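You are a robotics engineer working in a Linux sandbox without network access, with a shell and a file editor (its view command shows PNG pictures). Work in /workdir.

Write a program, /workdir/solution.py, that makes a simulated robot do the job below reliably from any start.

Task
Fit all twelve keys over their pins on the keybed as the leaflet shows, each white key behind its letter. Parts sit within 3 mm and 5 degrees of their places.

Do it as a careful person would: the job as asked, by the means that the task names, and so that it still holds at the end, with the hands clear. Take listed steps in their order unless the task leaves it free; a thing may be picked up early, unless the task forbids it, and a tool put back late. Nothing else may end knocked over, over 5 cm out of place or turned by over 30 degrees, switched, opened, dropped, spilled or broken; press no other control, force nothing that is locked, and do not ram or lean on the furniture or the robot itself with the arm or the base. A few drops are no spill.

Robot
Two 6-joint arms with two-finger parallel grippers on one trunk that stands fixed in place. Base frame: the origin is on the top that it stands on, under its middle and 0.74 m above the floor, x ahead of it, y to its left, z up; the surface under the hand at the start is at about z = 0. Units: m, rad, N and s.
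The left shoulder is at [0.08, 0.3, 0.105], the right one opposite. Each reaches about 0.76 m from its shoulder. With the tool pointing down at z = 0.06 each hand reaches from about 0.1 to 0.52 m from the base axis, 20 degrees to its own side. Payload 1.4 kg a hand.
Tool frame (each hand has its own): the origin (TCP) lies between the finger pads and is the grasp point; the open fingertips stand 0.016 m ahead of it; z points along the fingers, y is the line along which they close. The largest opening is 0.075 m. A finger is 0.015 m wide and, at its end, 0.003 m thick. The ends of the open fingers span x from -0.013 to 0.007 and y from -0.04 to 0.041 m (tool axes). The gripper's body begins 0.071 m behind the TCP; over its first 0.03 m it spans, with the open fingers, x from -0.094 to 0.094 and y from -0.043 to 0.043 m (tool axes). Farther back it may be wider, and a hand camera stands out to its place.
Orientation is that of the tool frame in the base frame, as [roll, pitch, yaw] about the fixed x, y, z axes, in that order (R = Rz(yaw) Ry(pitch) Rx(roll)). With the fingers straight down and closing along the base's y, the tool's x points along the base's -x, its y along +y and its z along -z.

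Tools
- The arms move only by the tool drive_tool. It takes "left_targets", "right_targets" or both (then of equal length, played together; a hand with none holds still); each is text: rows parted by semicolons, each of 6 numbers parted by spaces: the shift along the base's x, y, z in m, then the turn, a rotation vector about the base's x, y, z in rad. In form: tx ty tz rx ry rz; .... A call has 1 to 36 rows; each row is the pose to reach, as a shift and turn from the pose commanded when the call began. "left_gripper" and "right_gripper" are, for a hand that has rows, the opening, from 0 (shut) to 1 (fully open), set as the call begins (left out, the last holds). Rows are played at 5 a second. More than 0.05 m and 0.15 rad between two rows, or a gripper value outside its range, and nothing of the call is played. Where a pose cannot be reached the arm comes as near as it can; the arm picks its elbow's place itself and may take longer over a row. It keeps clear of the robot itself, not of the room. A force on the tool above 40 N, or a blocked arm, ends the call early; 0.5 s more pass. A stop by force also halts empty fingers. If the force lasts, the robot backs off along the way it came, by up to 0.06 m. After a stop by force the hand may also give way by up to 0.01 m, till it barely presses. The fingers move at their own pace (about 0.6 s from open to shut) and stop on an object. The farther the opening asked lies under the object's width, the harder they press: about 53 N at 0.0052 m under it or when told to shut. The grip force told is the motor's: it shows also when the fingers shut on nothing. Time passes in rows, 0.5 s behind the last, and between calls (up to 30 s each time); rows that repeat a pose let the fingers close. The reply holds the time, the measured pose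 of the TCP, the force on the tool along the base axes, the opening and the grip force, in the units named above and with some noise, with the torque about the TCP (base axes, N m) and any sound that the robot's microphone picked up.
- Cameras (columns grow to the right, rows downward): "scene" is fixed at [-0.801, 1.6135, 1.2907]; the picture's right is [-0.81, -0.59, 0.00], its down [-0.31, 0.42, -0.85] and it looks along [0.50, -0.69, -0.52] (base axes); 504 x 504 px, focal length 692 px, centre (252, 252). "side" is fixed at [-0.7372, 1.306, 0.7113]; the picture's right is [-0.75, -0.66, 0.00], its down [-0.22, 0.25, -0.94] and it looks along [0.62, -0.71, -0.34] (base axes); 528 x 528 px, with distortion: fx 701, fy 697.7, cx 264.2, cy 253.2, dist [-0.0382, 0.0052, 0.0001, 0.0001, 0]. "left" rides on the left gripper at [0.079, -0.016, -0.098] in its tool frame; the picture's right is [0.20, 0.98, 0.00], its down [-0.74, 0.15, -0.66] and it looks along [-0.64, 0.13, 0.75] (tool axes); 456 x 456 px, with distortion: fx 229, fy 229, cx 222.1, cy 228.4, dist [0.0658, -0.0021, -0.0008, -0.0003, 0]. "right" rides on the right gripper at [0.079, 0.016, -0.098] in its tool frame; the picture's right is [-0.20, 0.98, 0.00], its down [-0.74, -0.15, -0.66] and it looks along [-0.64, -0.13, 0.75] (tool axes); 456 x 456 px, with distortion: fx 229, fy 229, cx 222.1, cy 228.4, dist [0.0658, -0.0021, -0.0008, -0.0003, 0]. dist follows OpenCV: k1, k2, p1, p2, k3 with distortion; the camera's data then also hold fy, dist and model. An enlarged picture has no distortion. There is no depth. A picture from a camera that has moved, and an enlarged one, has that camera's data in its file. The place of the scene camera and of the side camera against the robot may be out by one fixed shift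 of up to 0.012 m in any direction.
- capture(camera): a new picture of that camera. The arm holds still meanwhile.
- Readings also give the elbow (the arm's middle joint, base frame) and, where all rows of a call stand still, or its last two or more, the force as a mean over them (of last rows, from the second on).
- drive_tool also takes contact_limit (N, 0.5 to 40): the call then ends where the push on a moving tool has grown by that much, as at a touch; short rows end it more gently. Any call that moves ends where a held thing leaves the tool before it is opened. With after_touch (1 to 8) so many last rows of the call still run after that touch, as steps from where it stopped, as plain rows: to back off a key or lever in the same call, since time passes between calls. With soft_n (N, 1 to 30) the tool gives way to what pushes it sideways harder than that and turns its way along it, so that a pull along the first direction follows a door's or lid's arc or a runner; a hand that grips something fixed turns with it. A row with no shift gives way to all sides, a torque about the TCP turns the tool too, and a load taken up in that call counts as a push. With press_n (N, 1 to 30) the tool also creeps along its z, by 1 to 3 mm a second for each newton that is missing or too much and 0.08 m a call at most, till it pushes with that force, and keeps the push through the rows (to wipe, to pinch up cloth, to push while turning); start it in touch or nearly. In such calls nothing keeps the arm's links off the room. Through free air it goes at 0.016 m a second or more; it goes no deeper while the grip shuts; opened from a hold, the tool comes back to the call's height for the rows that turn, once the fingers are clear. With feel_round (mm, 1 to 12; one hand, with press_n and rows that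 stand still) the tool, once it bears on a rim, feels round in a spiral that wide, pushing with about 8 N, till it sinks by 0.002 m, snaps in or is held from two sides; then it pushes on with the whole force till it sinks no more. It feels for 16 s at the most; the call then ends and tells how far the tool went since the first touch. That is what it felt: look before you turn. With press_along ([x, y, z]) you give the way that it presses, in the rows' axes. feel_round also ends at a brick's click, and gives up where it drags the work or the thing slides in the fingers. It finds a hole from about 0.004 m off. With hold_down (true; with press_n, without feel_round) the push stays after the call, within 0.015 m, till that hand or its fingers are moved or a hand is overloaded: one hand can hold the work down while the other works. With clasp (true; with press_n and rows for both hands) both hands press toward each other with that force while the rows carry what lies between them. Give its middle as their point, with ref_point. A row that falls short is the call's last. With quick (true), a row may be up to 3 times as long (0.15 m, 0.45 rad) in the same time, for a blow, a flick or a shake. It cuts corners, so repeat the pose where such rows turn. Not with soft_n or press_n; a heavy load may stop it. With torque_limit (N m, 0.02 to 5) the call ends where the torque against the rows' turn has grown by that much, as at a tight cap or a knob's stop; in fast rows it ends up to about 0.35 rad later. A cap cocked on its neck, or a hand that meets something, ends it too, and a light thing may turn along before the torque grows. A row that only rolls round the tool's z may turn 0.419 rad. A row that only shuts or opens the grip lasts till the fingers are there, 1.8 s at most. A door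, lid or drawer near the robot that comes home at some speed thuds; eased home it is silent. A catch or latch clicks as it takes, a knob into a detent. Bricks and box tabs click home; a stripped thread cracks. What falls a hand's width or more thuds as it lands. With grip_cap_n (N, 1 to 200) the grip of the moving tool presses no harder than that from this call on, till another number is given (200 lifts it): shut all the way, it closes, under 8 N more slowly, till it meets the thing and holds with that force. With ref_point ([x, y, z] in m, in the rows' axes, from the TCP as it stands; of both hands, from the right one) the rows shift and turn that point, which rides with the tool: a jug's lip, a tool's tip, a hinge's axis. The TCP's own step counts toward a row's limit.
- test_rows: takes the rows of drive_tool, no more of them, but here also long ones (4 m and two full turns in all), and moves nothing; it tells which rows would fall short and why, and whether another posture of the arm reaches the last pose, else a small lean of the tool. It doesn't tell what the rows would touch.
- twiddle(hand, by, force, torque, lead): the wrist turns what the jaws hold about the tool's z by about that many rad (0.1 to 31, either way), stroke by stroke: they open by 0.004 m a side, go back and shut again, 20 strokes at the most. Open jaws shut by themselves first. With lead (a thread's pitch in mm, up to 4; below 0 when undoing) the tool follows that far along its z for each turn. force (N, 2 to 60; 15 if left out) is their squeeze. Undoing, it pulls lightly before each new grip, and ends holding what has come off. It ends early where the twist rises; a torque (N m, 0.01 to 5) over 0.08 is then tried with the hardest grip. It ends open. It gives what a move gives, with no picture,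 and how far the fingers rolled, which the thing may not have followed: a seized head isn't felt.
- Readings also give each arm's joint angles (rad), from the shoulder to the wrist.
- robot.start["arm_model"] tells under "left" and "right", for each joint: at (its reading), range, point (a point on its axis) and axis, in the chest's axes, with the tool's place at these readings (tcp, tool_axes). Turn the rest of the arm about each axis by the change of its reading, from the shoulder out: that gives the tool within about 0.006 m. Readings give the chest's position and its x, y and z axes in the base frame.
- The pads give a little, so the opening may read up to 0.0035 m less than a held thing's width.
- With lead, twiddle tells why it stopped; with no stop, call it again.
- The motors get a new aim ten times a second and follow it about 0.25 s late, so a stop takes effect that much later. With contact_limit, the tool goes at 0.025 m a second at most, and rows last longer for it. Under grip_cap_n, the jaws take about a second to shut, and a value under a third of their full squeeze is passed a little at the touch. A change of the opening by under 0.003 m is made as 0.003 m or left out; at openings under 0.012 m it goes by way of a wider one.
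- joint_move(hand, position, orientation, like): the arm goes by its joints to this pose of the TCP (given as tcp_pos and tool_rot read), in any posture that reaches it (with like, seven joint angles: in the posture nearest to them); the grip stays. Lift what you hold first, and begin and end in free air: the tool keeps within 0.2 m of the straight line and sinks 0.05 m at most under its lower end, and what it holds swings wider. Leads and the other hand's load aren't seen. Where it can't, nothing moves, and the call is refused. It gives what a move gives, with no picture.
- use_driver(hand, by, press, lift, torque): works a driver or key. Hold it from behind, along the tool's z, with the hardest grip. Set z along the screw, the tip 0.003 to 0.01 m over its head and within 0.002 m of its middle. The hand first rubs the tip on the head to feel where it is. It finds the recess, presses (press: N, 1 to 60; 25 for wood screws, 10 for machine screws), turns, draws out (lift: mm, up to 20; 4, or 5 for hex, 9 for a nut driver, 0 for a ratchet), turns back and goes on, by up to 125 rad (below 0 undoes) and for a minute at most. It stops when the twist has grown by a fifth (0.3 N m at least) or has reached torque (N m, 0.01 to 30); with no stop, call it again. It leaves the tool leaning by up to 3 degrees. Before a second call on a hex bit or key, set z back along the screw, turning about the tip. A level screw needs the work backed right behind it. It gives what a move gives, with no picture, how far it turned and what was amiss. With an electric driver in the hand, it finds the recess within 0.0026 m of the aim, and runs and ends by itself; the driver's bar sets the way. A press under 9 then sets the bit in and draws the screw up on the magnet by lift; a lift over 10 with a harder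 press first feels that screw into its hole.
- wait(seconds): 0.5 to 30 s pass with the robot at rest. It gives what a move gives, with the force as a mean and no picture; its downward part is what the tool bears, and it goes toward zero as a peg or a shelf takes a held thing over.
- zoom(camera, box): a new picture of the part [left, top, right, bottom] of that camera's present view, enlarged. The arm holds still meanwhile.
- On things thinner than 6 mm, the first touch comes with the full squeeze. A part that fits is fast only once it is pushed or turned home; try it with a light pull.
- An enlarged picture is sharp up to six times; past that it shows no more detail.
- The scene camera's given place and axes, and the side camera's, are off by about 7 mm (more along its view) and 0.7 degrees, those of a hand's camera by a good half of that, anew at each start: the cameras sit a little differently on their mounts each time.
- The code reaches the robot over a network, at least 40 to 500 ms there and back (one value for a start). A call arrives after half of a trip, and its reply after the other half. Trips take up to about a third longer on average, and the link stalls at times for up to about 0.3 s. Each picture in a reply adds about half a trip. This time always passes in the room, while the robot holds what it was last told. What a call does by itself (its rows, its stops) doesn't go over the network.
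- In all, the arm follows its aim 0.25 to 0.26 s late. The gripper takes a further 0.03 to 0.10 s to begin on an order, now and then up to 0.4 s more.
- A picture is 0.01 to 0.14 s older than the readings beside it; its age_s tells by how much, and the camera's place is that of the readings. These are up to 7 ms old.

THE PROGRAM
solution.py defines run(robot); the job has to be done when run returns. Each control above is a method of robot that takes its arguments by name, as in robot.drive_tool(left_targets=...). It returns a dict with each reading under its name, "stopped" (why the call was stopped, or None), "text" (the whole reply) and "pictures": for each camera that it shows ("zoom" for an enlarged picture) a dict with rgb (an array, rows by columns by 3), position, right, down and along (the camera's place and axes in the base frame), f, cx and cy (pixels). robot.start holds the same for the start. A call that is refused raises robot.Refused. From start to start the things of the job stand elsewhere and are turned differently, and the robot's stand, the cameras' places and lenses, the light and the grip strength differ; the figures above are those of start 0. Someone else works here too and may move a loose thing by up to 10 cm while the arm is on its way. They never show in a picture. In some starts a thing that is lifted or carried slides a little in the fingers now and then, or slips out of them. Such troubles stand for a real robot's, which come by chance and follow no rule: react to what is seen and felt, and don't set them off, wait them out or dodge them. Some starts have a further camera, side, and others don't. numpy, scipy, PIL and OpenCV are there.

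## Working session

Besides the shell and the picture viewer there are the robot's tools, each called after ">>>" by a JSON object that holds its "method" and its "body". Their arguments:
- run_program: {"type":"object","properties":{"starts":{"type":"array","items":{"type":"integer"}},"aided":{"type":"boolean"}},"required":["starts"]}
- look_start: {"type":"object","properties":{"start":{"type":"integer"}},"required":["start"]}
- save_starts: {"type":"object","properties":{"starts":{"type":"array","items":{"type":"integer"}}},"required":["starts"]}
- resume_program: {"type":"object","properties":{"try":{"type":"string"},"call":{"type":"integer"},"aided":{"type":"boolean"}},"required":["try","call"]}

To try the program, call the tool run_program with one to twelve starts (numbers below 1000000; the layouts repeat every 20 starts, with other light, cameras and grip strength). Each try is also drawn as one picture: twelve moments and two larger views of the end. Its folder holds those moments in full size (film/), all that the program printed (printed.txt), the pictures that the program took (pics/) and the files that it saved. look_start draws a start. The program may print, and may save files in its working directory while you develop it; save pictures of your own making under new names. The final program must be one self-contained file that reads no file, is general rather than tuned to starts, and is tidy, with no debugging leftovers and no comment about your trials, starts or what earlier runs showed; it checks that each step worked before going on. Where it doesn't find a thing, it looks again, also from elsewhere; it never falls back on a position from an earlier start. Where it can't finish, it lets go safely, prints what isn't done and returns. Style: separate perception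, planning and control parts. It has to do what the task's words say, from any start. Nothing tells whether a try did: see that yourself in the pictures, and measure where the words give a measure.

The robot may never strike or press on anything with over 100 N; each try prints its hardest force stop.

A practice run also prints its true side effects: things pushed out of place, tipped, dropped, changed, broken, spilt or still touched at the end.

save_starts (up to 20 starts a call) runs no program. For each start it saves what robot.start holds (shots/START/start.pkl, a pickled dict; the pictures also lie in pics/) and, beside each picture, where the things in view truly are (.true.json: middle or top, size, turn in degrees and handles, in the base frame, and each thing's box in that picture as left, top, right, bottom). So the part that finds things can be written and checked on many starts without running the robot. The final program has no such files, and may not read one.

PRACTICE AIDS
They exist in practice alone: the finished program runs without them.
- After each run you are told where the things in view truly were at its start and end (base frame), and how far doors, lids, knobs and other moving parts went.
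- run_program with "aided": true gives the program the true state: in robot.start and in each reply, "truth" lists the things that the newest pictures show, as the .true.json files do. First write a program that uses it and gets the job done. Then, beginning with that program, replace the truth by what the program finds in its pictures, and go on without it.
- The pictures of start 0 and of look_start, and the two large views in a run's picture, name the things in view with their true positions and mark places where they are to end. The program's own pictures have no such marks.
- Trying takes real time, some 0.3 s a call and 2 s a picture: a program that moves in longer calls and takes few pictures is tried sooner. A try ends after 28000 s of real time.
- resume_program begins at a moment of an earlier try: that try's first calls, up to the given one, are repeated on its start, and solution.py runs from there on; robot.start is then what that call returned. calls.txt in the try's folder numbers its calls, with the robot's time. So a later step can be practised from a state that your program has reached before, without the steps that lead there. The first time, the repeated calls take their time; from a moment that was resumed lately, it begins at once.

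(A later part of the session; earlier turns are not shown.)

View /workdir/runs/026_start5020/film.png

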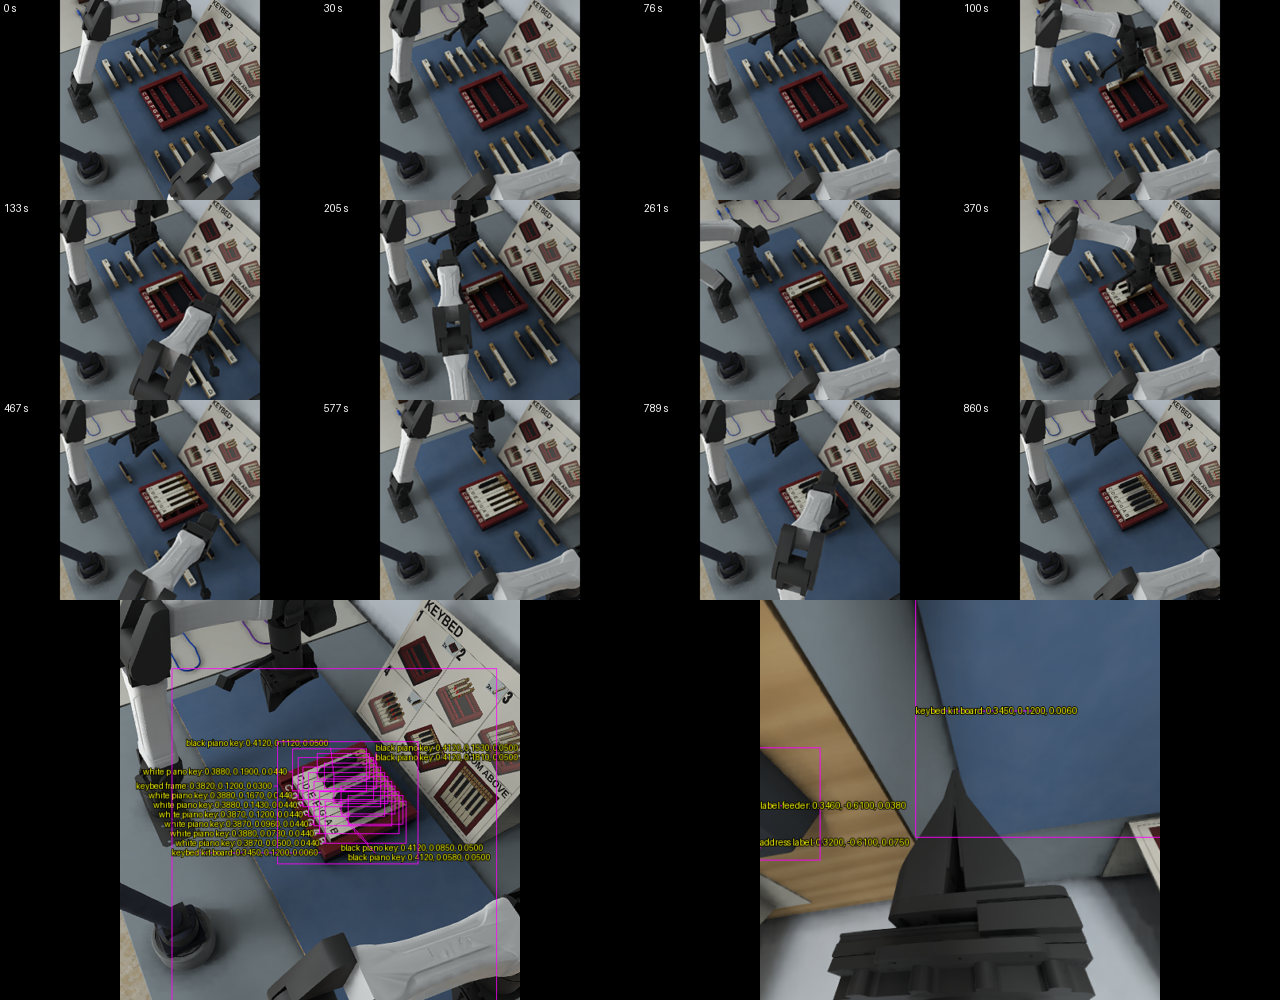

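>>> {"method": "run_program", "body": {"starts": [71260,83341,90417,123480,234561,345679,456782,567900,678913,789021,890126,987654]}}

```text
start 71260: the program ran to its end; ended at 815 s after 450 calls; force stops 0; side effects: none; picture: runs/027_start71260/film.png
truly, at the start (base frame, m): white piano key middle [0.385, 0.368, 0.022], turned -180.0 degrees; white piano key middle [0.33, -0.128, 0.022], turned 0.0 degrees; white piano key middle [0.22, 0.368, 0.022], turned -180.0 degrees; white piano key middle [0.44, -0.128, 0.022], turned 0.0 degrees; white piano key middle [0.495, 0.368, 0.022], turned -180.0 degrees; white piano key middle [0.33, 0.368, 0.022], turned -180.0 degrees; white piano key middle [0.275, -0.128, 0.022], turned 0.0 degrees; black piano key middle [0.275, 0.343, 0.028], turned -180.0 degrees; black piano key middle [0.44, 0.343, 0.028], turned -180.0 degrees; black piano key middle [0.22, -0.103, 0.028], turned 0.0 degrees; black piano key middle [0.385, -0.103, 0.028], turned 0.0 degrees; black piano key middle [0.495, -0.103, 0.028], turned 0.0 degrees; keybed frame middle [0.382, 0.12, 0.03], turned -90.0 degrees; keybed kit board middle [0.345, 0.12, 0.006], turned -90.0 degrees; keybed leaflet middle [0.636, 0.131, 0.133], turned -89.0 degrees; address label middle [0.32, -0.61, 0.075], turned -90.0 degrees
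truly, at the end (base frame, m): white piano key middle [0.388, 0.19, 0.044], turned -90.0 degrees; white piano key middle [0.388, 0.167, 0.044], turned -90.0 degrees; white piano key middle [0.387, 0.143, 0.044], turned -90.0 degrees; white piano key middle [0.387, 0.12, 0.044], turned -90.0 degrees; white piano key middle [0.387, 0.096, 0.044], turned -90.0 degrees; white piano key middle [0.387, 0.073, 0.044], turned -90.0 degrees; white piano key middle [0.387, 0.049, 0.044], turned -90.0 degrees; black piano key middle [0.412, 0.181, 0.05], turned -90.0 degrees; black piano key middle [0.412, 0.153, 0.05], turned -90.0 degrees; black piano key middle [0.412, 0.085, 0.05], turned -90.0 degrees; black piano key middle [0.412, 0.111, 0.05], turned -90.0 degrees; black piano key middle [0.412, 0.058, 0.05], turned -90.0 degrees; keybed frame middle [0.382, 0.12, 0.03], turned -90.0 degrees; keybed kit board middle [0.345, 0.12, 0.006], turned -90.0 degrees; address label middle [0.32, -0.61, 0.075], turned -90.0 degrees; label feeder middle [0.346, -0.61, 0.038], turned -90.0 degrees
2 messages [43] Key C: the key has slipped from the fingers. [150] Key F: the key isn't where it was. [450] All twelve keys are fitted.

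start 83341: the program ran to its end; ended at 965 s after 408 calls; force stops 0; side effects: none; picture: runs/027_start83341/film.png
truly, at the start (base frame, m): white piano key middle [0.385, 0.318, 0.022], turned -180.0 degrees; white piano key middle [0.33, -0.178, 0.022], turned 0.0 degrees; white piano key middle [0.22, 0.318, 0.022], turned -180.0 degrees; white piano key middle [0.44, -0.178, 0.022], turned 0.0 degrees; white piano key middle [0.495, 0.318, 0.022], turned -180.0 degrees; white piano key middle [0.33, 0.318, 0.022], turned -180.0 degrees; white piano key middle [0.275, -0.178, 0.022], turned 0.0 degrees; black piano key middle [0.275, 0.293, 0.028], turned -180.0 degrees; black piano key middle [0.44, 0.293, 0.028], turned -180.0 degrees; black piano key middle [0.22, -0.153, 0.028], turned 0.0 degrees; black piano key middle [0.385, -0.153, 0.028], turned 0.0 degrees; black piano key middle [0.495, -0.153, 0.028], turned 0.0 degrees; keybed frame middle [0.382, 0.07, 0.03], turned -90.0 degrees; keybed kit board middle [0.345, 0.07, 0.006], turned -90.0 degrees; keybed leaflet middle [0.63, 0.098, 0.133], turned -90.0 degrees; label feeder middle [0.346, -0.66, 0.038], turned -90.0 degrees
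truly, at the end (base frame, m): white piano key middle [0.387, 0.141, 0.044], turned -90.0 degrees; white piano key middle [0.388, 0.117, 0.044], turned -90.0 degrees; white piano key middle [0.388, 0.094, 0.044], turned -90.0 degrees; white piano key middle [0.387, 0.07, 0.044], turned -90.0 degrees; white piano key middle [0.388, 0.046, 0.044], turned -90.0 degrees; white piano key middle [0.388, 0.023, 0.044], turned -90.0 degrees; white piano key middle [0.387, -0.001, 0.044], turned -90.0 degrees; black piano key middle [0.412, 0.131, 0.05], turned -90.0 degrees; black piano key middle [0.412, 0.103, 0.05], turned -91.0 degrees; black piano key middle [0.412, 0.035, 0.05], turned -90.0 degrees; black piano key middle [0.412, 0.062, 0.05], turned -90.0 degrees; black piano key middle [0.412, 0.008, 0.05], turned -90.0 degrees; keybed frame middle [0.382, 0.07, 0.03], turned -90.0 degrees; keybed kit board middle [0.345, 0.07, 0.006], turned -90.0 degrees; blue patch lead middle [0.255, 0.689, 0.003]; address label middle [0.32, -0.66, 0.075], turned -90.0 degrees
1 messages [58] Key D: the key isn't where it was. [408] All twelve keys are fitted.

start 90417: the program ran to its end; ended at 684 s after 402 calls; force stops 0; side effects: none; picture: runs/027_start90417/film.png
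truly, at the start (base frame, m): white piano key middle [0.385, 0.318, 0.022], turned -180.0 degrees; white piano key middle [0.33, -0.178, 0.022], turned 0.0 degrees; white piano key middle [0.22, 0.318, 0.022], turned -180.0 degrees; white piano key middle [0.44, -0.178, 0.022], turned 0.0 degrees; white piano key middle [0.495, 0.318, 0.022], turned -180.0 degrees; white piano key middle [0.33, 0.318, 0.022], turned -180.0 degrees; white piano key middle [0.275, -0.178, 0.022], turned 0.0 degrees; black piano key middle [0.275, 0.293, 0.028], turned -180.0 degrees; black piano key middle [0.44, 0.293, 0.028], turned -180.0 degrees; black piano key middle [0.22, -0.153, 0.028], turned 0.0 degrees; black piano key middle [0.385, -0.153, 0.028], turned 0.0 degrees; black piano key middle [0.495, -0.153, 0.028], turned 0.0 degrees; keybed frame middle [0.382, 0.07, 0.03], turned -90.0 degrees; keybed kit board middle [0.345, 0.07, 0.006], turned -90.0 degrees; keybed leaflet middle [0.63, 0.07, 0.133], turned -90.0 degrees; address label middle [0.32, -0.66, 0.075], turned -90.0 degrees
truly, at the end (base frame, m): white piano key middle [0.387, 0.141, 0.044], turned -90.0 degrees; white piano key middle [0.387, 0.117, 0.044], turned -90.0 degrees; white piano key middle [0.387, 0.093, 0.044], turned -90.0 degrees; white piano key middle [0.387, 0.07, 0.044], turned -90.0 degrees; white piano key middle [0.387, 0.046, 0.044], turned -90.0 degrees; white piano key middle [0.387, 0.023, 0.044], turned -90.0 degrees; white piano key middle [0.387, 0.0, 0.044], turned -90.0 degrees; black piano key middle [0.412, 0.131, 0.05], turned -90.0 degrees; black piano key middle [0.412, 0.102, 0.05], turned -90.0 degrees; black piano key middle [0.412, 0.035, 0.05], turned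 -90.0 degrees; black piano key middle [0.412, 0.061, 0.05], turned -90.0 degrees; black piano key middle [0.412, 0.008, 0.05], turned -90.0 degrees; keybed frame middle [0.382, 0.07, 0.03], turned -90.0 degrees; keybed kit board middle [0.345, 0.07, 0.006], turned -90.0 degrees; address label middle [0.32, -0.66, 0.075], turned -90.0 degrees; label feeder middle [0.346, -0.66, 0.038], turned -90.0 degrees
0 messages [402] All twelve keys are fitted.

start 123480: the program ran to its end; ended at 722 s after 424 calls; force stops 0; side effects: none; picture: runs/027_start123480/film.png
truly, at the start (base frame, m): white piano key middle [0.385, 0.368, 0.022], turned -180.0 degrees; white piano key middle [0.33, -0.128, 0.022], turned 0.0 degrees; white piano key middle [0.22, 0.368, 0.022], turned -180.0 degrees; white piano key middle [0.44, -0.128, 0.022], turned 0.0 degrees; white piano key middle [0.495, 0.368, 0.022], turned -180.0 degrees; white piano key middle [0.33, 0.368, 0.022], turned -180.0 degrees; white piano key middle [0.275, -0.128, 0.022], turned 0.0 degrees; black piano key middle [0.275, 0.343, 0.028], turned -180.0 degrees; black piano key middle [0.44, 0.343, 0.028], turned -180.0 degrees; black piano key middle [0.22, -0.103, 0.028], turned 0.0 degrees; black piano key middle [0.385, -0.103, 0.028], turned 0.0 degrees; black piano key middle [0.495, -0.103, 0.028], turned 0.0 degrees; keybed frame middle [0.382, 0.12, 0.03], turned -90.0 degrees; keybed kit board middle [0.345, 0.12, 0.006], turned -90.0 degrees; keybed leaflet middle [0.636, 0.131, 0.133], turned -89.0 degrees; address label middle [0.32, -0.61, 0.075], turned -90.0 degrees
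truly, at the end (base frame, m): white piano key middle [0.388, 0.191, 0.044], turned -90.0 degrees; white piano key middle [0.387, 0.167, 0.044], turned -90.0 degrees; white piano key middle [0.387, 0.144, 0.044], turned -90.0 degrees; white piano key middle [0.387, 0.12, 0.044], turned -90.0 degrees; white piano key middle [0.387, 0.097, 0.044], turned -90.0 degrees; white piano key middle [0.388, 0.073, 0.044], turned -90.0 degrees; white piano key middle [0.387, 0.05, 0.044], turned -90.0 degrees; black piano key middle [0.412, 0.181, 0.05], turned -90.0 degrees; black piano key middle [0.412, 0.153, 0.05], turned -90.0 degrees; black piano key middle [0.412, 0.085, 0.05], turned -90.0 degrees; black piano key middle [0.412, 0.112, 0.05], turned -90.0 degrees; black piano key middle [0.412, 0.058, 0.05], turned -90.0 degrees; keybed frame middle [0.382, 0.12, 0.03], turned -90.0 degrees; keybed kit board middle [0.345, 0.12, 0.006], turned -90.0 degrees; address label middle [0.32, -0.61, 0.075], turned -90.0 degrees; label feeder middle [0.346, -0.61, 0.038], turned -90.0 degrees
0 messages [424] All twelve keys are fitted.

start 234561: the program ran to its end; ended at 725 s after 409 calls; force stops 0; side effects: none; picture: runs/027_start234561/film.png
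truly, at the start (base frame, m): white piano key middle [0.385, 0.318, 0.022], turned -180.0 degrees; white piano key middle [0.33, -0.178, 0.022], turned 0.0 degrees; white piano key middle [0.22, 0.318, 0.022], turned -180.0 degrees; white piano key middle [0.44, -0.178, 0.022], turned 0.0 degrees; white piano key middle [0.495, 0.318, 0.022], turned -180.0 degrees; white piano key middle [0.33, 0.318, 0.022], turned -180.0 degrees; white piano key middle [0.275, -0.178, 0.022], turned 0.0 degrees; black piano key middle [0.275, 0.293, 0.028], turned -180.0 degrees; black piano key middle [0.44, 0.293, 0.028], turned -180.0 degrees; black piano key middle [0.22, -0.153, 0.028], turned 0.0 degrees; black piano key middle [0.385, -0.153, 0.028], turned 0.0 degrees; black piano key middle [0.495, -0.153, 0.028], turned 0.0 degrees; keybed frame middle [0.382, 0.07, 0.03], turned -90.0 degrees; keybed kit board middle [0.345, 0.07, 0.006], turned -90.0 degrees; keybed leaflet middle [0.63, 0.098, 0.133], turned -90.0 degrees; address label middle [0.32, -0.66, 0.075], turned -90.0 degrees
truly, at the end (base frame, m): white piano key middle [0.387, 0.14, 0.044], turned -90.0 degrees; white piano key middle [0.388, 0.117, 0.044], turned -90.0 degrees; white piano key middle [0.388, 0.093, 0.044], turned -90.0 degrees; white piano key middle [0.387, 0.07, 0.044], turned -90.0 degrees; white piano key middle [0.387, 0.046, 0.044], turned -90.0 degrees; white piano key middle [0.387, 0.023, 0.044], turned -90.0 degrees; white piano key middle [0.387, 0.0, 0.044], turned -90.0 degrees; black piano key middle [0.412, 0.132, 0.05], turned -90.0 degrees; black piano key middle [0.412, 0.102, 0.05], turned -90.0 degrees; black piano key middle [0.412, 0.035, 0.05], turned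 -90.0 degrees; black piano key middle [0.412, 0.062, 0.05], turned -90.0 degrees; black piano key middle [0.412, 0.008, 0.05], turned -90.0 degrees; keybed frame middle [0.382, 0.07, 0.03], turned -90.0 degrees; keybed kit board middle [0.345, 0.07, 0.006], turned -90.0 degrees; blue patch lead middle [0.255, 0.689, 0.003]; address label middle [0.32, -0.66, 0.075], turned -90.0 degrees
0 messages [409] All twelve keys are fitted.

start 345679: the program ran to its end; ended at 659 s after 372 calls; force stops 0; side effects: none; picture: runs/027_start345679/film.png
truly, at the start (base frame, m): white piano key middle [0.385, 0.318, 0.022], turned -180.0 degrees; white piano key middle [0.33, -0.178, 0.022], turned 0.0 degrees; white piano key middle [0.22, 0.318, 0.022], turned -180.0 degrees; white piano key middle [0.44, -0.178, 0.022], turned 0.0 degrees; white piano key middle [0.495, 0.318, 0.022], turned -180.0 degrees; white piano key middle [0.33, 0.318, 0.022], turned -180.0 degrees; white piano key middle [0.275, -0.178, 0.022], turned 0.0 degrees; black piano key middle [0.275, 0.293, 0.028], turned -180.0 degrees; black piano key middle [0.44, 0.293, 0.028], turned -180.0 degrees; black piano key middle [0.22, -0.153, 0.028], turned 0.0 degrees; black piano key middle [0.385, -0.153, 0.028], turned 0.0 degrees; black piano key middle [0.495, -0.153, 0.028], turned 0.0 degrees; keybed frame middle [0.382, 0.07, 0.03], turned -90.0 degrees; keybed kit board middle [0.345, 0.07, 0.006], turned -90.0 degrees; keybed leaflet middle [0.63, 0.07, 0.133], turned -90.0 degrees; purple patch lead middle [0.465, 0.689, 0.003]
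truly, at the end (base frame, m): white piano key middle [0.388, 0.14, 0.044], turned -90.0 degrees; white piano key middle [0.388, 0.117, 0.044], turned -90.0 degrees; white piano key middle [0.387, 0.094, 0.044], turned -90.0 degrees; white piano key middle [0.387, 0.07, 0.044], turned -90.0 degrees; white piano key middle [0.387, 0.046, 0.044], turned -90.0 degrees; white piano key middle [0.387, 0.023, 0.044], turned -90.0 degrees; white piano key middle [0.387, 0.0, 0.044], turned -90.0 degrees; black piano key middle [0.412, 0.131, 0.05], turned -90.0 degrees; black piano key middle [0.412, 0.103, 0.05], turned -90.0 degrees; black piano key middle [0.412, 0.035, 0.05], turned -90.0 degrees; black piano key middle [0.412, 0.062, 0.05], turned -90.0 degrees; black piano key middle [0.412, 0.008, 0.05], turned -90.0 degrees; keybed frame middle [0.382, 0.07, 0.03], turned -90.0 degrees; keybed kit board middle [0.345, 0.07, 0.006], turned -90.0 degrees; address label middle [0.32, -0.66, 0.075], turned -90.0 degrees; label feeder middle [0.346, -0.66, 0.038], turned -90.0 degrees
1 messages [162] gripped G (-0.3 -0.1 -4.1 -0.3 -0.2 -5.5) [372] All twelve keys are fitted.

start 456782: the program ran to its end; ended at 889 s after 440 calls; force stops 0; side effects: none; picture: runs/027_start456782/film.png
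truly, at the start (base frame, m): white piano key middle [0.385, 0.318, 0.022], turned -180.0 degrees; white piano key middle [0.33, -0.178, 0.022], turned 0.0 degrees; white piano key middle [0.22, 0.318, 0.022], turned -180.0 degrees; white piano key middle [0.44, -0.178, 0.022], turned 0.0 degrees; white piano key middle [0.495, 0.318, 0.022], turned -180.0 degrees; white piano key middle [0.33, 0.318, 0.022], turned -180.0 degrees; white piano key middle [0.275, -0.178, 0.022], turned 0.0 degrees; black piano key middle [0.275, 0.293, 0.028], turned -180.0 degrees; black piano key middle [0.44, 0.293, 0.028], turned -180.0 degrees; black piano key middle [0.22, -0.153, 0.028], turned 0.0 degrees; black piano key middle [0.385, -0.153, 0.028], turned 0.0 degrees; black piano key middle [0.495, -0.153, 0.028], turned 0.0 degrees; keybed frame middle [0.382, 0.07, 0.03], turned -90.0 degrees; keybed kit board middle [0.345, 0.07, 0.006], turned -90.0 degrees; keybed leaflet middle [0.63, 0.07, 0.133], turned -90.0 degrees; address label middle [0.32, -0.66, 0.075], turned -90.0 degrees
truly, at the end (base frame, m): white piano key middle [0.388, 0.141, 0.044], turned -90.0 degrees; white piano key middle [0.388, 0.117, 0.044], turned -90.0 degrees; white piano key middle [0.388, 0.094, 0.044], turned -90.0 degrees; white piano key middle [0.388, 0.07, 0.044], turned -90.0 degrees; white piano key middle [0.387, 0.047, 0.044], turned -90.0 degrees; white piano key middle [0.388, 0.023, 0.044], turned -90.0 degrees; white piano key middle [0.388, 0.0, 0.044], turned -90.0 degrees; black piano key middle [0.412, 0.131, 0.05], turned -90.0 degrees; black piano key middle [0.412, 0.103, 0.05], turned -90.0 degrees; black piano key middle [0.412, 0.035, 0.05], turned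 -90.0 degrees; black piano key middle [0.412, 0.062, 0.05], turned -90.0 degrees; black piano key middle [0.412, 0.008, 0.05], turned -90.0 degrees; keybed frame middle [0.382, 0.07, 0.03], turned -90.0 degrees; keybed kit board middle [0.345, 0.07, 0.006], turned -90.0 degrees; address label middle [0.32, -0.66, 0.075], turned -90.0 degrees; label feeder middle [0.346, -0.66, 0.038], turned -90.0 degrees
1 messages [114] Key E: the key isn't where it was. [440] All twelve keys are fitted.

start 567900: the program ran to its end; ended at 869 s after 451 calls; force stops 0; side effects: none; picture: runs/027_start567900/film.png
truly, at the start (base frame, m): white piano key middle [0.385, 0.368, 0.022], turned -180.0 degrees; white piano key middle [0.33, -0.128, 0.022], turned 0.0 degrees; white piano key middle [0.22, 0.368, 0.022], turned -180.0 degrees; white piano key middle [0.44, -0.128, 0.022], turned 0.0 degrees; white piano key middle [0.495, 0.368, 0.022], turned -180.0 degrees; white piano key middle [0.33, 0.368, 0.022], turned -180.0 degrees; white piano key middle [0.275, -0.128, 0.022], turned 0.0 degrees; black piano key middle [0.275, 0.343, 0.028], turned -180.0 degrees; black piano key middle [0.44, 0.343, 0.028], turned -180.0 degrees; black piano key middle [0.22, -0.103, 0.028], turned 0.0 degrees; black piano key middle [0.385, -0.103, 0.028], turned 0.0 degrees; black piano key middle [0.495, -0.103, 0.028], turned 0.0 degrees; keybed frame middle [0.382, 0.12, 0.03], turned -90.0 degrees; keybed kit board middle [0.345, 0.12, 0.006], turned -90.0 degrees; keybed leaflet middle [0.636, 0.131, 0.133], turned -89.0 degrees; address label middle [0.32, -0.61, 0.075], turned -90.0 degrees
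truly, at the end (base frame, m): white piano key middle [0.388, 0.19, 0.044], turned -90.0 degrees; white piano key middle [0.387, 0.167, 0.044], turned -90.0 degrees; white piano key middle [0.388, 0.143, 0.044], turned -90.0 degrees; white piano key middle [0.387, 0.12, 0.044], turned -90.0 degrees; white piano key middle [0.387, 0.096, 0.044], turned -90.0 degrees; white piano key middle [0.388, 0.073, 0.044], turned -90.0 degrees; white piano key middle [0.387, 0.05, 0.044], turned -90.0 degrees; black piano key middle [0.412, 0.181, 0.05], turned -90.0 degrees; black piano key middle [0.411, 0.152, 0.05], turned -90.0 degrees; black piano key middle [0.412, 0.085, 0.05], turned -90.0 degrees; black piano key middle [0.412, 0.112, 0.05], turned -90.0 degrees; black piano key middle [0.412, 0.058, 0.05], turned -90.0 degrees; keybed frame middle [0.382, 0.12, 0.03], turned -90.0 degrees; keybed kit board middle [0.345, 0.12, 0.006], turned -90.0 degrees; address label middle [0.32, -0.61, 0.075], turned -90.0 degrees; label feeder middle [0.346, -0.61, 0.038], turned -90.0 degrees
0 messages [451] All twelve keys are fitted.

start 678913: the program ran to its end; ended at 707 s after 357 calls; force stops 0; side effects: none; picture: runs/027_start678913/film.png
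truly, at the start (base frame, m): white piano key middle [0.385, 0.318, 0.022], turned -180.0 degrees; white piano key middle [0.33, -0.178, 0.022], turned 0.0 degrees; white piano key middle [0.22, 0.318, 0.022], turned -180.0 degrees; white piano key middle [0.44, -0.178, 0.022], turned 0.0 degrees; white piano key middle [0.495, 0.318, 0.022], turned -180.0 degrees; white piano key middle [0.33, 0.318, 0.022], turned -180.0 degrees; white piano key middle [0.275, -0.178, 0.022], turned 0.0 degrees; black piano key middle [0.275, 0.293, 0.028], turned -180.0 degrees; black piano key middle [0.44, 0.293, 0.028], turned -180.0 degrees; black piano key middle [0.22, -0.153, 0.028], turned 0.0 degrees; black piano key middle [0.385, -0.153, 0.028], turned 0.0 degrees; black piano key middle [0.495, -0.153, 0.028], turned 0.0 degrees; keybed frame middle [0.382, 0.07, 0.03], turned -90.0 degrees; keybed kit board middle [0.345, 0.07, 0.006], turned -90.0 degrees; keybed leaflet middle [0.63, 0.07, 0.133], turned -90.0 degrees; address label middle [0.32, -0.66, 0.075], turned -90.0 degrees
truly, at the end (base frame, m): white piano key middle [0.388, 0.141, 0.044], turned -90.0 degrees; white piano key middle [0.388, 0.117, 0.044], turned -90.0 degrees; white piano key middle [0.388, 0.094, 0.044], turned -90.0 degrees; white piano key middle [0.387, 0.07, 0.044], turned -90.0 degrees; white piano key middle [0.387, 0.046, 0.044], turned -90.0 degrees; white piano key middle [0.388, 0.023, 0.044], turned -90.0 degrees; white piano key middle [0.387, 0.0, 0.044], turned -90.0 degrees; black piano key middle [0.412, 0.131, 0.05], turned -90.0 degrees; black piano key middle [0.412, 0.102, 0.05], turned -90.0 degrees; black piano key middle [0.412, 0.035, 0.05], turned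 -90.0 degrees; black piano key middle [0.412, 0.062, 0.05], turned -90.0 degrees; black piano key middle [0.412, 0.008, 0.05], turned -90.0 degrees; keybed frame middle [0.382, 0.07, 0.03], turned -90.0 degrees; keybed kit board middle [0.345, 0.07, 0.006], turned -90.0 degrees; address label middle [0.32, -0.66, 0.075], turned -90.0 degrees; label feeder middle [0.346, -0.66, 0.038], turned -90.0 degrees
2 messages [71] slid D (0.9 -0.8 1.1 1.0 -1.8 -0.7) [214] slid B (-0.2 -0.2 -0.6 -0.2 0.1 -1.9) [357] All twelve keys are fitted.

start 789021: the program ran to its end; ended at 740 s after 389 calls; force stops 0; side effects: none; picture: runs/027_start789021/film.png
truly, at the start (base frame, m): white piano key middle [0.385, 0.318, 0.022], turned -180.0 degrees; white piano key middle [0.33, -0.178, 0.022], turned 0.0 degrees; white piano key middle [0.22, 0.318, 0.022], turned -180.0 degrees; white piano key middle [0.44, -0.178, 0.022], turned 0.0 degrees; white piano key middle [0.495, 0.318, 0.022], turned -180.0 degrees; white piano key middle [0.33, 0.318, 0.022], turned -180.0 degrees; white piano key middle [0.275, -0.178, 0.022], turned 0.0 degrees; black piano key middle [0.275, 0.293, 0.028], turned -180.0 degrees; black piano key middle [0.44, 0.293, 0.028], turned -180.0 degrees; black piano key middle [0.22, -0.153, 0.028], turned 0.0 degrees; black piano key middle [0.385, -0.153, 0.028], turned 0.0 degrees; black piano key middle [0.495, -0.153, 0.028], turned 0.0 degrees; keybed frame middle [0.382, 0.07, 0.03], turned -90.0 degrees; keybed kit board middle [0.345, 0.07, 0.006], turned -90.0 degrees; keybed leaflet middle [0.63, 0.098, 0.133], turned -90.0 degrees; address label middle [0.32, -0.66, 0.075], turned -90.0 degrees
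truly, at the end (base frame, m): white piano key middle [0.388, 0.14, 0.044], turned -90.0 degrees; white piano key middle [0.388, 0.117, 0.044], turned -90.0 degrees; white piano key middle [0.387, 0.093, 0.044], turned -90.0 degrees; white piano key middle [0.388, 0.07, 0.044], turned -90.0 degrees; white piano key middle [0.387, 0.047, 0.044], turned -90.0 degrees; white piano key middle [0.387, 0.023, 0.044], turned -90.0 degrees; white piano key middle [0.387, -0.001, 0.044], turned -90.0 degrees; black piano key middle [0.412, 0.131, 0.05], turned -90.0 degrees; black piano key middle [0.412, 0.102, 0.05], turned -90.0 degrees; black piano key middle [0.412, 0.035, 0.05], turned -90.0 degrees; black piano key middle [0.412, 0.062, 0.05], turned -90.0 degrees; black piano key middle [0.412, 0.008, 0.05], turned -90.0 degrees; keybed frame middle [0.382, 0.07, 0.03], turned -90.0 degrees; keybed kit board middle [0.345, 0.07, 0.006], turned -90.0 degrees; address label middle [0.32, -0.66, 0.075], turned -90.0 degrees; label feeder middle [0.346, -0.66, 0.038], turned -90.0 degrees
1 messages [157] slid G (0.3 0.2 -4.2 0.4 0.1 -1.2) [389] All twelve keys are fitted.

start 890126: the program ran to its end; ended at 1070 s after 540 calls; force stops 6, the hardest at 44 N; side effects: none; picture: runs/027_start890126/film.png
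truly, at the start (base frame, m): white piano key middle [0.385, 0.318, 0.022], turned -180.0 degrees; white piano key middle [0.33, -0.178, 0.022], turned 0.0 degrees; white piano key middle [0.22, 0.318, 0.022], turned -180.0 degrees; white piano key middle [0.44, -0.178, 0.022], turned 0.0 degrees; white piano key middle [0.495, 0.318, 0.022], turned -180.0 degrees; white piano key middle [0.33, 0.318, 0.022], turned -180.0 degrees; white piano key middle [0.275, -0.178, 0.022], turned 0.0 degrees; black piano key middle [0.275, 0.293, 0.028], turned -180.0 degrees; black piano key middle [0.44, 0.293, 0.028], turned -180.0 degrees; black piano key middle [0.22, -0.153, 0.028], turned 0.0 degrees; black piano key middle [0.385, -0.153, 0.028], turned 0.0 degrees; black piano key middle [0.495, -0.153, 0.028], turned 0.0 degrees; keybed frame middle [0.382, 0.07, 0.03], turned -90.0 degrees; keybed kit board middle [0.345, 0.07, 0.006], turned -90.0 degrees; keybed leaflet middle [0.63, 0.07, 0.133], turned -90.0 degrees; address label middle [0.32, -0.66, 0.075], turned -90.0 degrees
truly, at the end (base frame, m): white piano key middle [0.388, 0.14, 0.044], turned -90.0 degrees; white piano key middle [0.388, 0.117, 0.044], turned -90.0 degrees; white piano key middle [0.388, 0.093, 0.044], turned -90.0 degrees; white piano key middle [0.387, 0.069, 0.044], turned -90.0 degrees; white piano key middle [0.387, 0.046, 0.044], turned -90.0 degrees; white piano key middle [0.388, 0.022, 0.044], turned -90.0 degrees; white piano key middle [0.388, -0.001, 0.044], turned -90.0 degrees; black piano key middle [0.413, 0.131, 0.05], turned -90.0 degrees; black piano key middle [0.412, 0.102, 0.05], turned -90.0 degrees; black piano key middle [0.412, 0.034, 0.05], turned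 -90.0 degrees; black piano key middle [0.412, 0.061, 0.05], turned -90.0 degrees; black piano key middle [0.412, 0.007, 0.05], turned -90.0 degrees; keybed frame middle [0.382, 0.069, 0.03], turned -90.0 degrees; keybed kit board middle [0.345, 0.07, 0.006], turned -90.0 degrees; address label middle [0.32, -0.66, 0.075], turned -90.0 degrees; label feeder middle [0.346, -0.66, 0.038], turned -90.0 degrees
11 messages [540] All twelve keys are fitted.

start 987654: the program ran to its end; ended at 739 s after 421 calls; force stops 0; side effects: none; picture: runs/027_start987654/film.png
truly, at the start (base frame, m): white piano key middle [0.385, 0.318, 0.022], turned -180.0 degrees; white piano key middle [0.33, -0.178, 0.022], turned 0.0 degrees; white piano key middle [0.22, 0.318, 0.022], turned -180.0 degrees; white piano key middle [0.44, -0.178, 0.022], turned 0.0 degrees; white piano key middle [0.495, 0.318, 0.022], turned -180.0 degrees; white piano key middle [0.33, 0.318, 0.022], turned -180.0 degrees; white piano key middle [0.275, -0.178, 0.022], turned 0.0 degrees; black piano key middle [0.275, 0.293, 0.028], turned -180.0 degrees; black piano key middle [0.44, 0.293, 0.028], turned -180.0 degrees; black piano key middle [0.22, -0.153, 0.028], turned 0.0 degrees; black piano key middle [0.385, -0.153, 0.028], turned 0.0 degrees; black piano key middle [0.495, -0.153, 0.028], turned 0.0 degrees; keybed frame middle [0.382, 0.07, 0.03], turned -90.0 degrees; keybed kit board middle [0.345, 0.07, 0.006], turned -90.0 degrees; keybed leaflet middle [0.63, 0.07, 0.133], turned -90.0 degrees; address label middle [0.32, -0.66, 0.075], turned -90.0 degrees
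truly, at the end (base frame, m): white piano key middle [0.388, 0.14, 0.044], turned -90.0 degrees; white piano key middle [0.388, 0.117, 0.044], turned -90.0 degrees; white piano key middle [0.388, 0.094, 0.044], turned -90.0 degrees; white piano key middle [0.388, 0.07, 0.044], turned -90.0 degrees; white piano key middle [0.388, 0.047, 0.044], turned -90.0 degrees; white piano key middle [0.388, 0.023, 0.044], turned -90.0 degrees; white piano key middle [0.387, 0.0, 0.044], turned -90.0 degrees; black piano key middle [0.412, 0.131, 0.05], turned -90.0 degrees; black piano key middle [0.412, 0.103, 0.05], turned -90.0 degrees; black piano key middle [0.412, 0.035, 0.05], turned -90.0 degrees; black piano key middle [0.412, 0.062, 0.05], turned -90.0 degrees; black piano key middle [0.412, 0.008, 0.05], turned -90.0 degrees; keybed frame middle [0.382, 0.07, 0.03], turned -90.0 degrees; keybed kit board middle [0.345, 0.07, 0.006], turned -90.0 degrees; address label middle [0.32, -0.66, 0.075], turned -90.0 degrees; label feeder middle [0.346, -0.66, 0.038], turned -90.0 degrees
2 messages [64] Key D: the key isn't where it was. [81] slid D (-0.6 -0.3 -2.3 -0.3 -0.5 -10.4) [421] All twelve keys are fitted.
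```

```bash
cd /workdir; grep -E "PRINT|stopped|PLAN" runs/027_start890126/log.txt | cut -c1-220 | head -80
```

```text
  36 PLAN 0.2s left face 0 station 66 bite 7.7 pitch 8  play 20  
  58 PLAN 20.7s right face 0 station 66 bite 10.0 pitch 32  play 20 stopover 
  77 PLAN 0.2s left face 0 station 66 bite 10.0 pitch 8  play 20  
  88    drive l 4 (1.0 2.2 -12.0 1.1 0.3 0.3) {'contact_limit': 28.0} F (-0 -0 3) op 32.5 t 203.6 stopped in row 2 (left hand): the force on the tool passed its limit at 41 N (the readings are from after the stop); the c
  88 PRINT Key D: the fingers met something beside the key.
  88 PLAN 0.2s left face 0 station 66 bite 10.0 pitch 8  play 14  
 104 PRINT Key D: the hand doesn't settle at the key.
 104 PLAN 0.3s left face 0 station 66 bite 10.0 pitch 8  play 20  
 115    drive l 4 (0.8 2.0 -11.9 1.1 0.2 0.3) {'contact_limit': 28.0} F (-1 0 3) op 32.5 t 243.8 stopped in row 3 (left hand): the force on the tool passed its limit at 42 N (the readings are from after the stop); the co
 115 PRINT Key D: the fingers met something beside the key.
 115 PLAN 0.2s left face 0 station 66 bite 10.0 pitch 8  play 20  
 132 PRINT Key D: the hand doesn't settle at the key.
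 132 PLAN 0.2s left face 0 station 66 bite 10.0 pitch 8  play 20  
 145    drive l 4 (-0.2 2.3 -12.2 1.2 0.5 0.2) {'contact_limit': 28.0} F (-0 1 2) op 32.5 t 288.7 stopped in row 4 (left hand): the force on the tool passed its limit at 41 N (the readings are from after the stop); the c
 145 PRINT Key D: the fingers met something beside the key.
 145 PLAN 0.1s left face 0 station 66 bite 10.0 pitch 8  play 20  
 162 PRINT Key D: the hand doesn't settle at the key.
 162 PLAN 0.1s left face 0 station 66 bite 10.0 pitch 8  play 20  
 176    drive l 4 (1.0 1.6 -12.5 1.2 0.3 0.1) {'contact_limit': 28.0} F (0 1 4) op 32.5 t 335.0 stopped in row 3 (left hand): the force on the tool passed its limit at 44 N (the readings are from after the stop); the com
 176 PRINT Key D: the fingers met something beside the key.
 176 PLAN 0.2s left face 0 station 66 bite 10.0 pitch 8  play 14  
 193 PRINT Key D: the hand doesn't settle at the key.
 193 PLAN 0.2s left face 0 station 66 bite 10.0 pitch 8  play 20  
 204    drive l 4 (0.8 1.7 -11.7 1.2 0.3 0.4) {'contact_limit': 28.0} F (0 1 3) op 32.5 t 375.2 stopped in row 2 (left hand): the force on the tool passed its limit at 41 N (the readings are from after the stop); the com
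 204 PRINT Key D: the fingers met something beside the key.
 204 PLAN 0.2s left face 0 station 66 bite 10.0 pitch 8  play 20  
 220 PRINT Key D: the hand doesn't settle at the key.
 220 PLAN 0.2s left face 0 station 66 bite 10.0 pitch 8  play 20  
 236    drive l 4 (0.2 1.7 -12.0 1.1 0.4 0.2) {'contact_limit': 28.0} F (0 0 3) op 32.5 t 421.5 stopped in row 2 (left hand): the force on the tool passed its limit at 40 N (the readings are from after the stop); the com
 236 PRINT Key D: the fingers met something beside the key.
 236 PLAN 0.2s left face 0 station 66 bite 10.0 pitch 8  play 20  
 257 PLAN 0.2s right face 0 station 66 bite 5.0 pitch 20  play 20  
 285 PLAN 0.3s left face 0 station 66 bite 10.0 pitch 2  play 20  
 304 PLAN 0.2s left face 0 station 66 bite 10.0 pitch 8  play 20  
 325 PLAN 0.3s right face 0 station 66 bite 7.7 pitch 8  play 20  
 355 PLAN 0.1s left face 0 station 66 bite 10.0 pitch 8  play 14  
 385 PLAN 0.2s left face 0 station 45 bite 10.0 pitch 8  play 20  
 415 PLAN 0.2s left face 0 station 45 bite 10.0 pitch 8  play 20  
 447 PLAN 0.2s right face 0 station 45 bite 10.0 pitch 20  play 20  
 490 PLAN 0.1s right face 0 station 45 bite 10.0 pitch 20  play 20  
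 513 PLAN 0.1s right face 0 station 45 bite 10.0 pitch 14  play 20  
 540 PRINT All twelve keys are fitted.
```

```bash
cd /workdir; cat runs/027_start890126/printed.txt | head -40; cat dev/f.sh; wc -l src/*.py
```

```text
11 messages [540] All twelve keys are fitted.
f () 
{ 
    awk -v a=$2 -v b=$3 '$1+0>=a && $1+0<=b' runs/$1/log.txt | sed "s/{'contact_limit': 28.0}/c/; s/{'[a-z]*_gripper': \([0-9.]\{3,4\}\)[0-9]*}/g\1/; s/ t [0-9.]* / /; s/   */ /g" | cut -c1-170
}
  303 src/a_base.py
  792 src/b_see.py
  256 src/c_plan.py
  280 src/d_control.py
  219 src/e_job.py
   89 src/z_debug.py
 1939 total
```

```bash
cd /workdir; source dev/f.sh; f 027_start890126 70 135
```

```text
 70 drive r 7 (-0.2 -0.1 42.8 0.0 0.1 0.0) F (-1 -1 -2) op 11.2 
 71 look r 3.0s (-0.4 0.1 -0.0 0.1 -0.2 0.0) ke:252/0.95 *D:98/0.99 hand (-65.5 0.3 11.6 -0.1 32.3 -0.1)
 71 LAY_DOWN right (206 165 0)
 72 drive r 31 (-66.5 408.4 8.9 7.0 6.4 -74.8) F (0 2 1) op 11.2 
 73 look r 4.0s (-0.6 0.8 -4.2 -0.6 0.2 0.5) ke:502/0.85 A:203/0.63 E:34/0.23 bl:99/0.67 *D:101/0.99 hand (-65.6 0.1 11.6 -0.1 32.4 0.0)
 74 drive r 12 (0.3 -1.7 -43.1 0.5 -0.3 -0.6) c F (3 7 4) op 11.2 
 74 RELEASE right 16
 75 drive r 4 (0.0 0.0 0.0 0.0 0.0 0.0) g0.36 F (-0 2 1) op 27.2 
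 76 drive r 7 (-23.1 -5.3 36.3 0.2 0.2 0.0) F (1 -0 -1) op 27.2 
 77 look r 2.3s (0.6 -0.9 -1.9 -0.2 -0.2 0.0) ke:292/0.91 D:214/0.99 
 77 PLAN 0.2s left face 0 station 66 bite 10.0 pitch 8 play 20 
 78 drive r 2 (-0.4 0.0 4.3 -0.5 0.1 0.1) F (-3 -15 -5) op 27.2 
 79 drive r 27 (64.6 -526.2 49.9 -7.4 29.1 -16.3) F (-2 1 -1) op 27.2 
 79 PICK left D(285 188 10) 
 79 REACH_ROUND left D(285 188 10) 
 80 drive l 12 (-50.8 -148.6 -55.4 0.1 -6.8 17.4) {'left_gripper': np.float64(0.42933333333333334)} F (1 0 -0) op 32.5 
 81 look l 2.1s (-1.3 -0.4 1.0 -0.3 -0.1 0.0) ke:305/0.99 D:203/0.99 
 82 drive l 10 (7.9 2.3 -43.0 0.4 -0.1 -0.1) c F (0 1 20) op 32.1 
 83 look l 1.9s (-0.7 -0.1 1.4 -0.4 -0.2 0.1) ke:244/0.99 D:210/0.99 
 84 drive l 4 (2.3 2.1 -11.3 0.9 0.1 0.3) c F (-5 4 27) op 31.9 
 85 look l 3.3s (-0.3 -0.0 2.5 -0.3 -0.5 0.1) ke:244/0.99 D:210/0.99 
 86 drive l 4 (1.8 1.6 -12.4 1.1 0.4 0.3) c F (-9 5 34) op 31.9 
 87 look l 2.9s (0.7 -0.7 1.9 -0.2 -0.4 0.1) ke:243/0.99 D:204/0.99 
 88 drive l 4 (1.0 2.2 -12.0 1.1 0.3 0.3) c F (-0 -0 3) op 32.5 stopped in row 2 (left hand): the force on the tool passed its limit at 41 N (the readings are from after 
 88 PRINT Key D: the fingers met something beside the key.
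 88 PLAN 0.2s left face 0 station 66 bite 10.0 pitch 8 play 14 
 88 PICK left D(285 188 10) 
 88 REACH_ROUND left D(285 188 10) 
 89 drive l 2 (0.0 -0.0 5.8 0.0 0.0 0.0) F (-1 1 0) op 32.5 
 90 drive l 2 (2.4 3.2 12.3 3.0 -0.5 0.8) {'left_gripper': np.float64(0.34933333333333333)} F (-2 1 -1) op 26.4 
 91 look l 1.9s (-0.6 0.9 -5.8 0.5 0.7 0.0) ke:306/1.00 D:148/0.99 
 92 drive l 3 (1.4 -2.7 1.4 -0.6 -0.6 -0.2) F (-2 0 -1) op 26.4 
 93 look l 2.5s (0.2 -0.4 0.1 0.1 -0.0 0.1) ke:337/1.00 D:206/0.99 
 94 drive l 10 (4.8 0.6 -40.6 -0.3 0.0 -0.1) c F (0 0 5) op 26.2 
 95 look l 2.1s (-0.2 -0.4 0.3 0.1 -0.0 -0.0) ke:152/0.99 D:204/0.99 
 96 drive l 2 (-1.0 -0.1 -1.1 -0.5 0.3 0.1) c F (2 1 7) op 26.2 
 97 look l 2.6s (0.4 0.3 0.2 0.0 -0.1 0.1) ke:151/0.99 D:201/0.99 
 98 drive l 2 (-1.0 -0.1 -0.9 -0.2 0.2 -0.0) c F (1 0 5) op 26.2 
 99 look l 2.0s (-0.0 0.1 0.0 -0.0 -0.1 0.0) ke:151/0.99 D:210/0.99 
 100 drive l 2 (-1.1 -0.2 -0.9 -0.2 0.2 -0.0) c F (1 1 6) op 26.2 
 101 look l 2.8s (0.2 0.1 -0.1 0.0 -0.1 0.1) ke:149/0.99 D:210/0.99 
 102 drive l 2 (-1.1 -0.8 -0.5 0.0 0.2 -0.0) c F (0 1 7) op 26.2 
 103 look l 2.6s (0.3 0.3 0.4 -0.0 -0.0 0.0) ke:151/0.99 D:210/0.99 
 104 drive l 2 (-1.2 -0.6 -0.7 0.0 0.2 -0.1) c F (3 3 7) op 26.2 
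 104 PRINT Key D: the hand doesn't settle at the key.
 104 PLAN 0.3s left face 0 station 66 bite 10.0 pitch 8 play 20 
 104 PICK left D(285 188 10) 
 104 REACH_ROUND left D(285 188 10) 
 105 drive l 6 (1.5 0.5 35.1 -0.1 -0.3 0.1) F (2 -0 -1) op 26.4 
 106 drive l 2 (1.4 0.2 3.2 -0.1 -0.5 0.0) F (0 -0 -0) op 26.4 
 107 drive l 2 (-7.2 -2.3 13.3 0.1 0.3 -0.1) {'left_gripper': np.float64(0.42933333333333334)} F (-0 1 -1) op 32.5 
 108 look l 2.0s (-0.0 -0.5 0.2 -0.1 0.0 0.1) ke:297/0.99 D:203/0.99 
 109 drive l 11 (7.4 2.6 -45.8 0.2 -0.4 0.0) c F (-1 1 20) op 32.1 
 110 look l 2.4s (-0.7 -0.8 1.4 -0.1 -0.0 -0.0) ke:241/0.99 D:207/0.99 
 111 drive l 4 (2.1 2.2 -11.4 0.8 -0.1 0.3) c F (-4 3 27) op 31.9 
 112 look l 2.3s (-0.3 0.3 2.3 -0.3 -0.6 0.1) ke:244/0.99 D:204/0.99 
 113 drive l 4 (1.3 1.5 -12.3 1.2 0.3 0.2) c F (-7 7 33) op 31.9 
 114 look l 2.8s (1.0 -0.3 1.8 -0.2 -0.4 0.1) ke:244/0.99 D:207/0.99 
 115 drive l 4 (0.8 2.0 -11.9 1.1 0.2 0.3) c F (-1 0 3) op 32.5 stopped in row 3 (left hand): the force on the tool passed its limit at 42 N (the readings are from after 
 115 PRINT Key D: the fingers met something beside the key.
 115 PLAN 0.2s left face 0 station 66 bite 10.0 pitch 8 play 20 
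 115 PICK left D(285 188 10) 
 115 REACH_ROUND left D(285 188 10) 
 116 drive l 2 (0.0 -0.0 6.1 0.0 0.0 0.0) F (-1 2 -0) op 32.5 
 117 drive l 2 (-1.3 0.1 2.5 -0.0 0.4 -0.0) F (-3 1 -1) op 32.5 
 118 drive l 2 (2.2 2.8 9.4 3.1 -0.7 0.8) {'left_gripper': np.float64(0.42933333333333334)} F (-1 2 -0) op 32.5 
 119 look l 2.2s (-1.0 0.4 -5.4 0.5 0.8 0.0) ke:290/1.00 D:205/0.99 
 120 drive l 9 (6.5 0.1 -39.2 -0.6 -0.6 -0.1) c F (-0 1 4) op 32.1 
 121 look l 2.3s (-0.2 0.1 -0.4 0.1 -0.1 -0.1) ke:140/0.99 D:208/0.99 
 122 drive l 2 (-0.4 -1.7 -1.2 -0.8 0.2 0.1) c F (1 2 6) op 32.1 
 123 look l 2.0s (0.4 0.1 0.2 0.0 -0.0 0.1) ke:143/0.99 D:211/0.99 
 124 drive l 2 (-0.5 -1.7 -1.0 -0.5 0.1 -0.1) c F (0 2 6) op 32.1 
 125 look l 1.9s (0.1 0.2 0.1 0.0 -0.1 0.0) ke:141/0.99 D:209/0.99 
 126 drive l 2 (-0.4 -1.6 -0.7 -0.4 0.1 -0.1) c F (1 3 8) op 32.1 
 127 look l 1.8s (0.0 0.1 0.3 -0.0 -0.0 0.0) ke:145/0.98 D:207/0.99 
 128 drive l 2 (-0.3 -1.6 -0.8 -0.3 0.1 -0.1) c F (4 0 7) op 32.1 
 129 look l 2.3s (-0.3 0.2 -0.1 0.0 -0.1 0.0) ke:145/0.98 D:208/0.99 
 130 drive l 2 (-0.5 -1.7 -1.2 -0.3 0.1 -0.1) c F (1 4 7) op 31.9 
 131 look l 1.9s (-0.4 0.0 -0.2 -0.0 -0.1 0.0) ke:148/0.99 D:205/0.99 
 132 drive l 2 (-0.5 -1.6 -1.1 -0.3 0.1 -0.1) c F (1 6 8) op 31.9 
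 132 PRINT Key D: the hand doesn't settle at the key.
 132 PLAN 0.2s left face 0 station 66 bite 10.0 pitch 8 play 20 
 132 PICK left D(285 188 10) 
 132 REACH_ROUND left D(285 188 10) 
 133 drive l 6 (0.6 2.1 34.9 0.4 -0.1 0.1) F (1 1 -2) op 32.3 
 134 drive l 2 (1.6 1.7 4.8 0.2 -0.6 0.2) F (0 -0 -1) op 32.5 
 135 drive l 2 (-6.5 -3.0 19.4 -0.3 0.0 -0.0) {'left_gripper': np.float64(0.42933333333333334)} F (0 1 -1) op 32.5 
```

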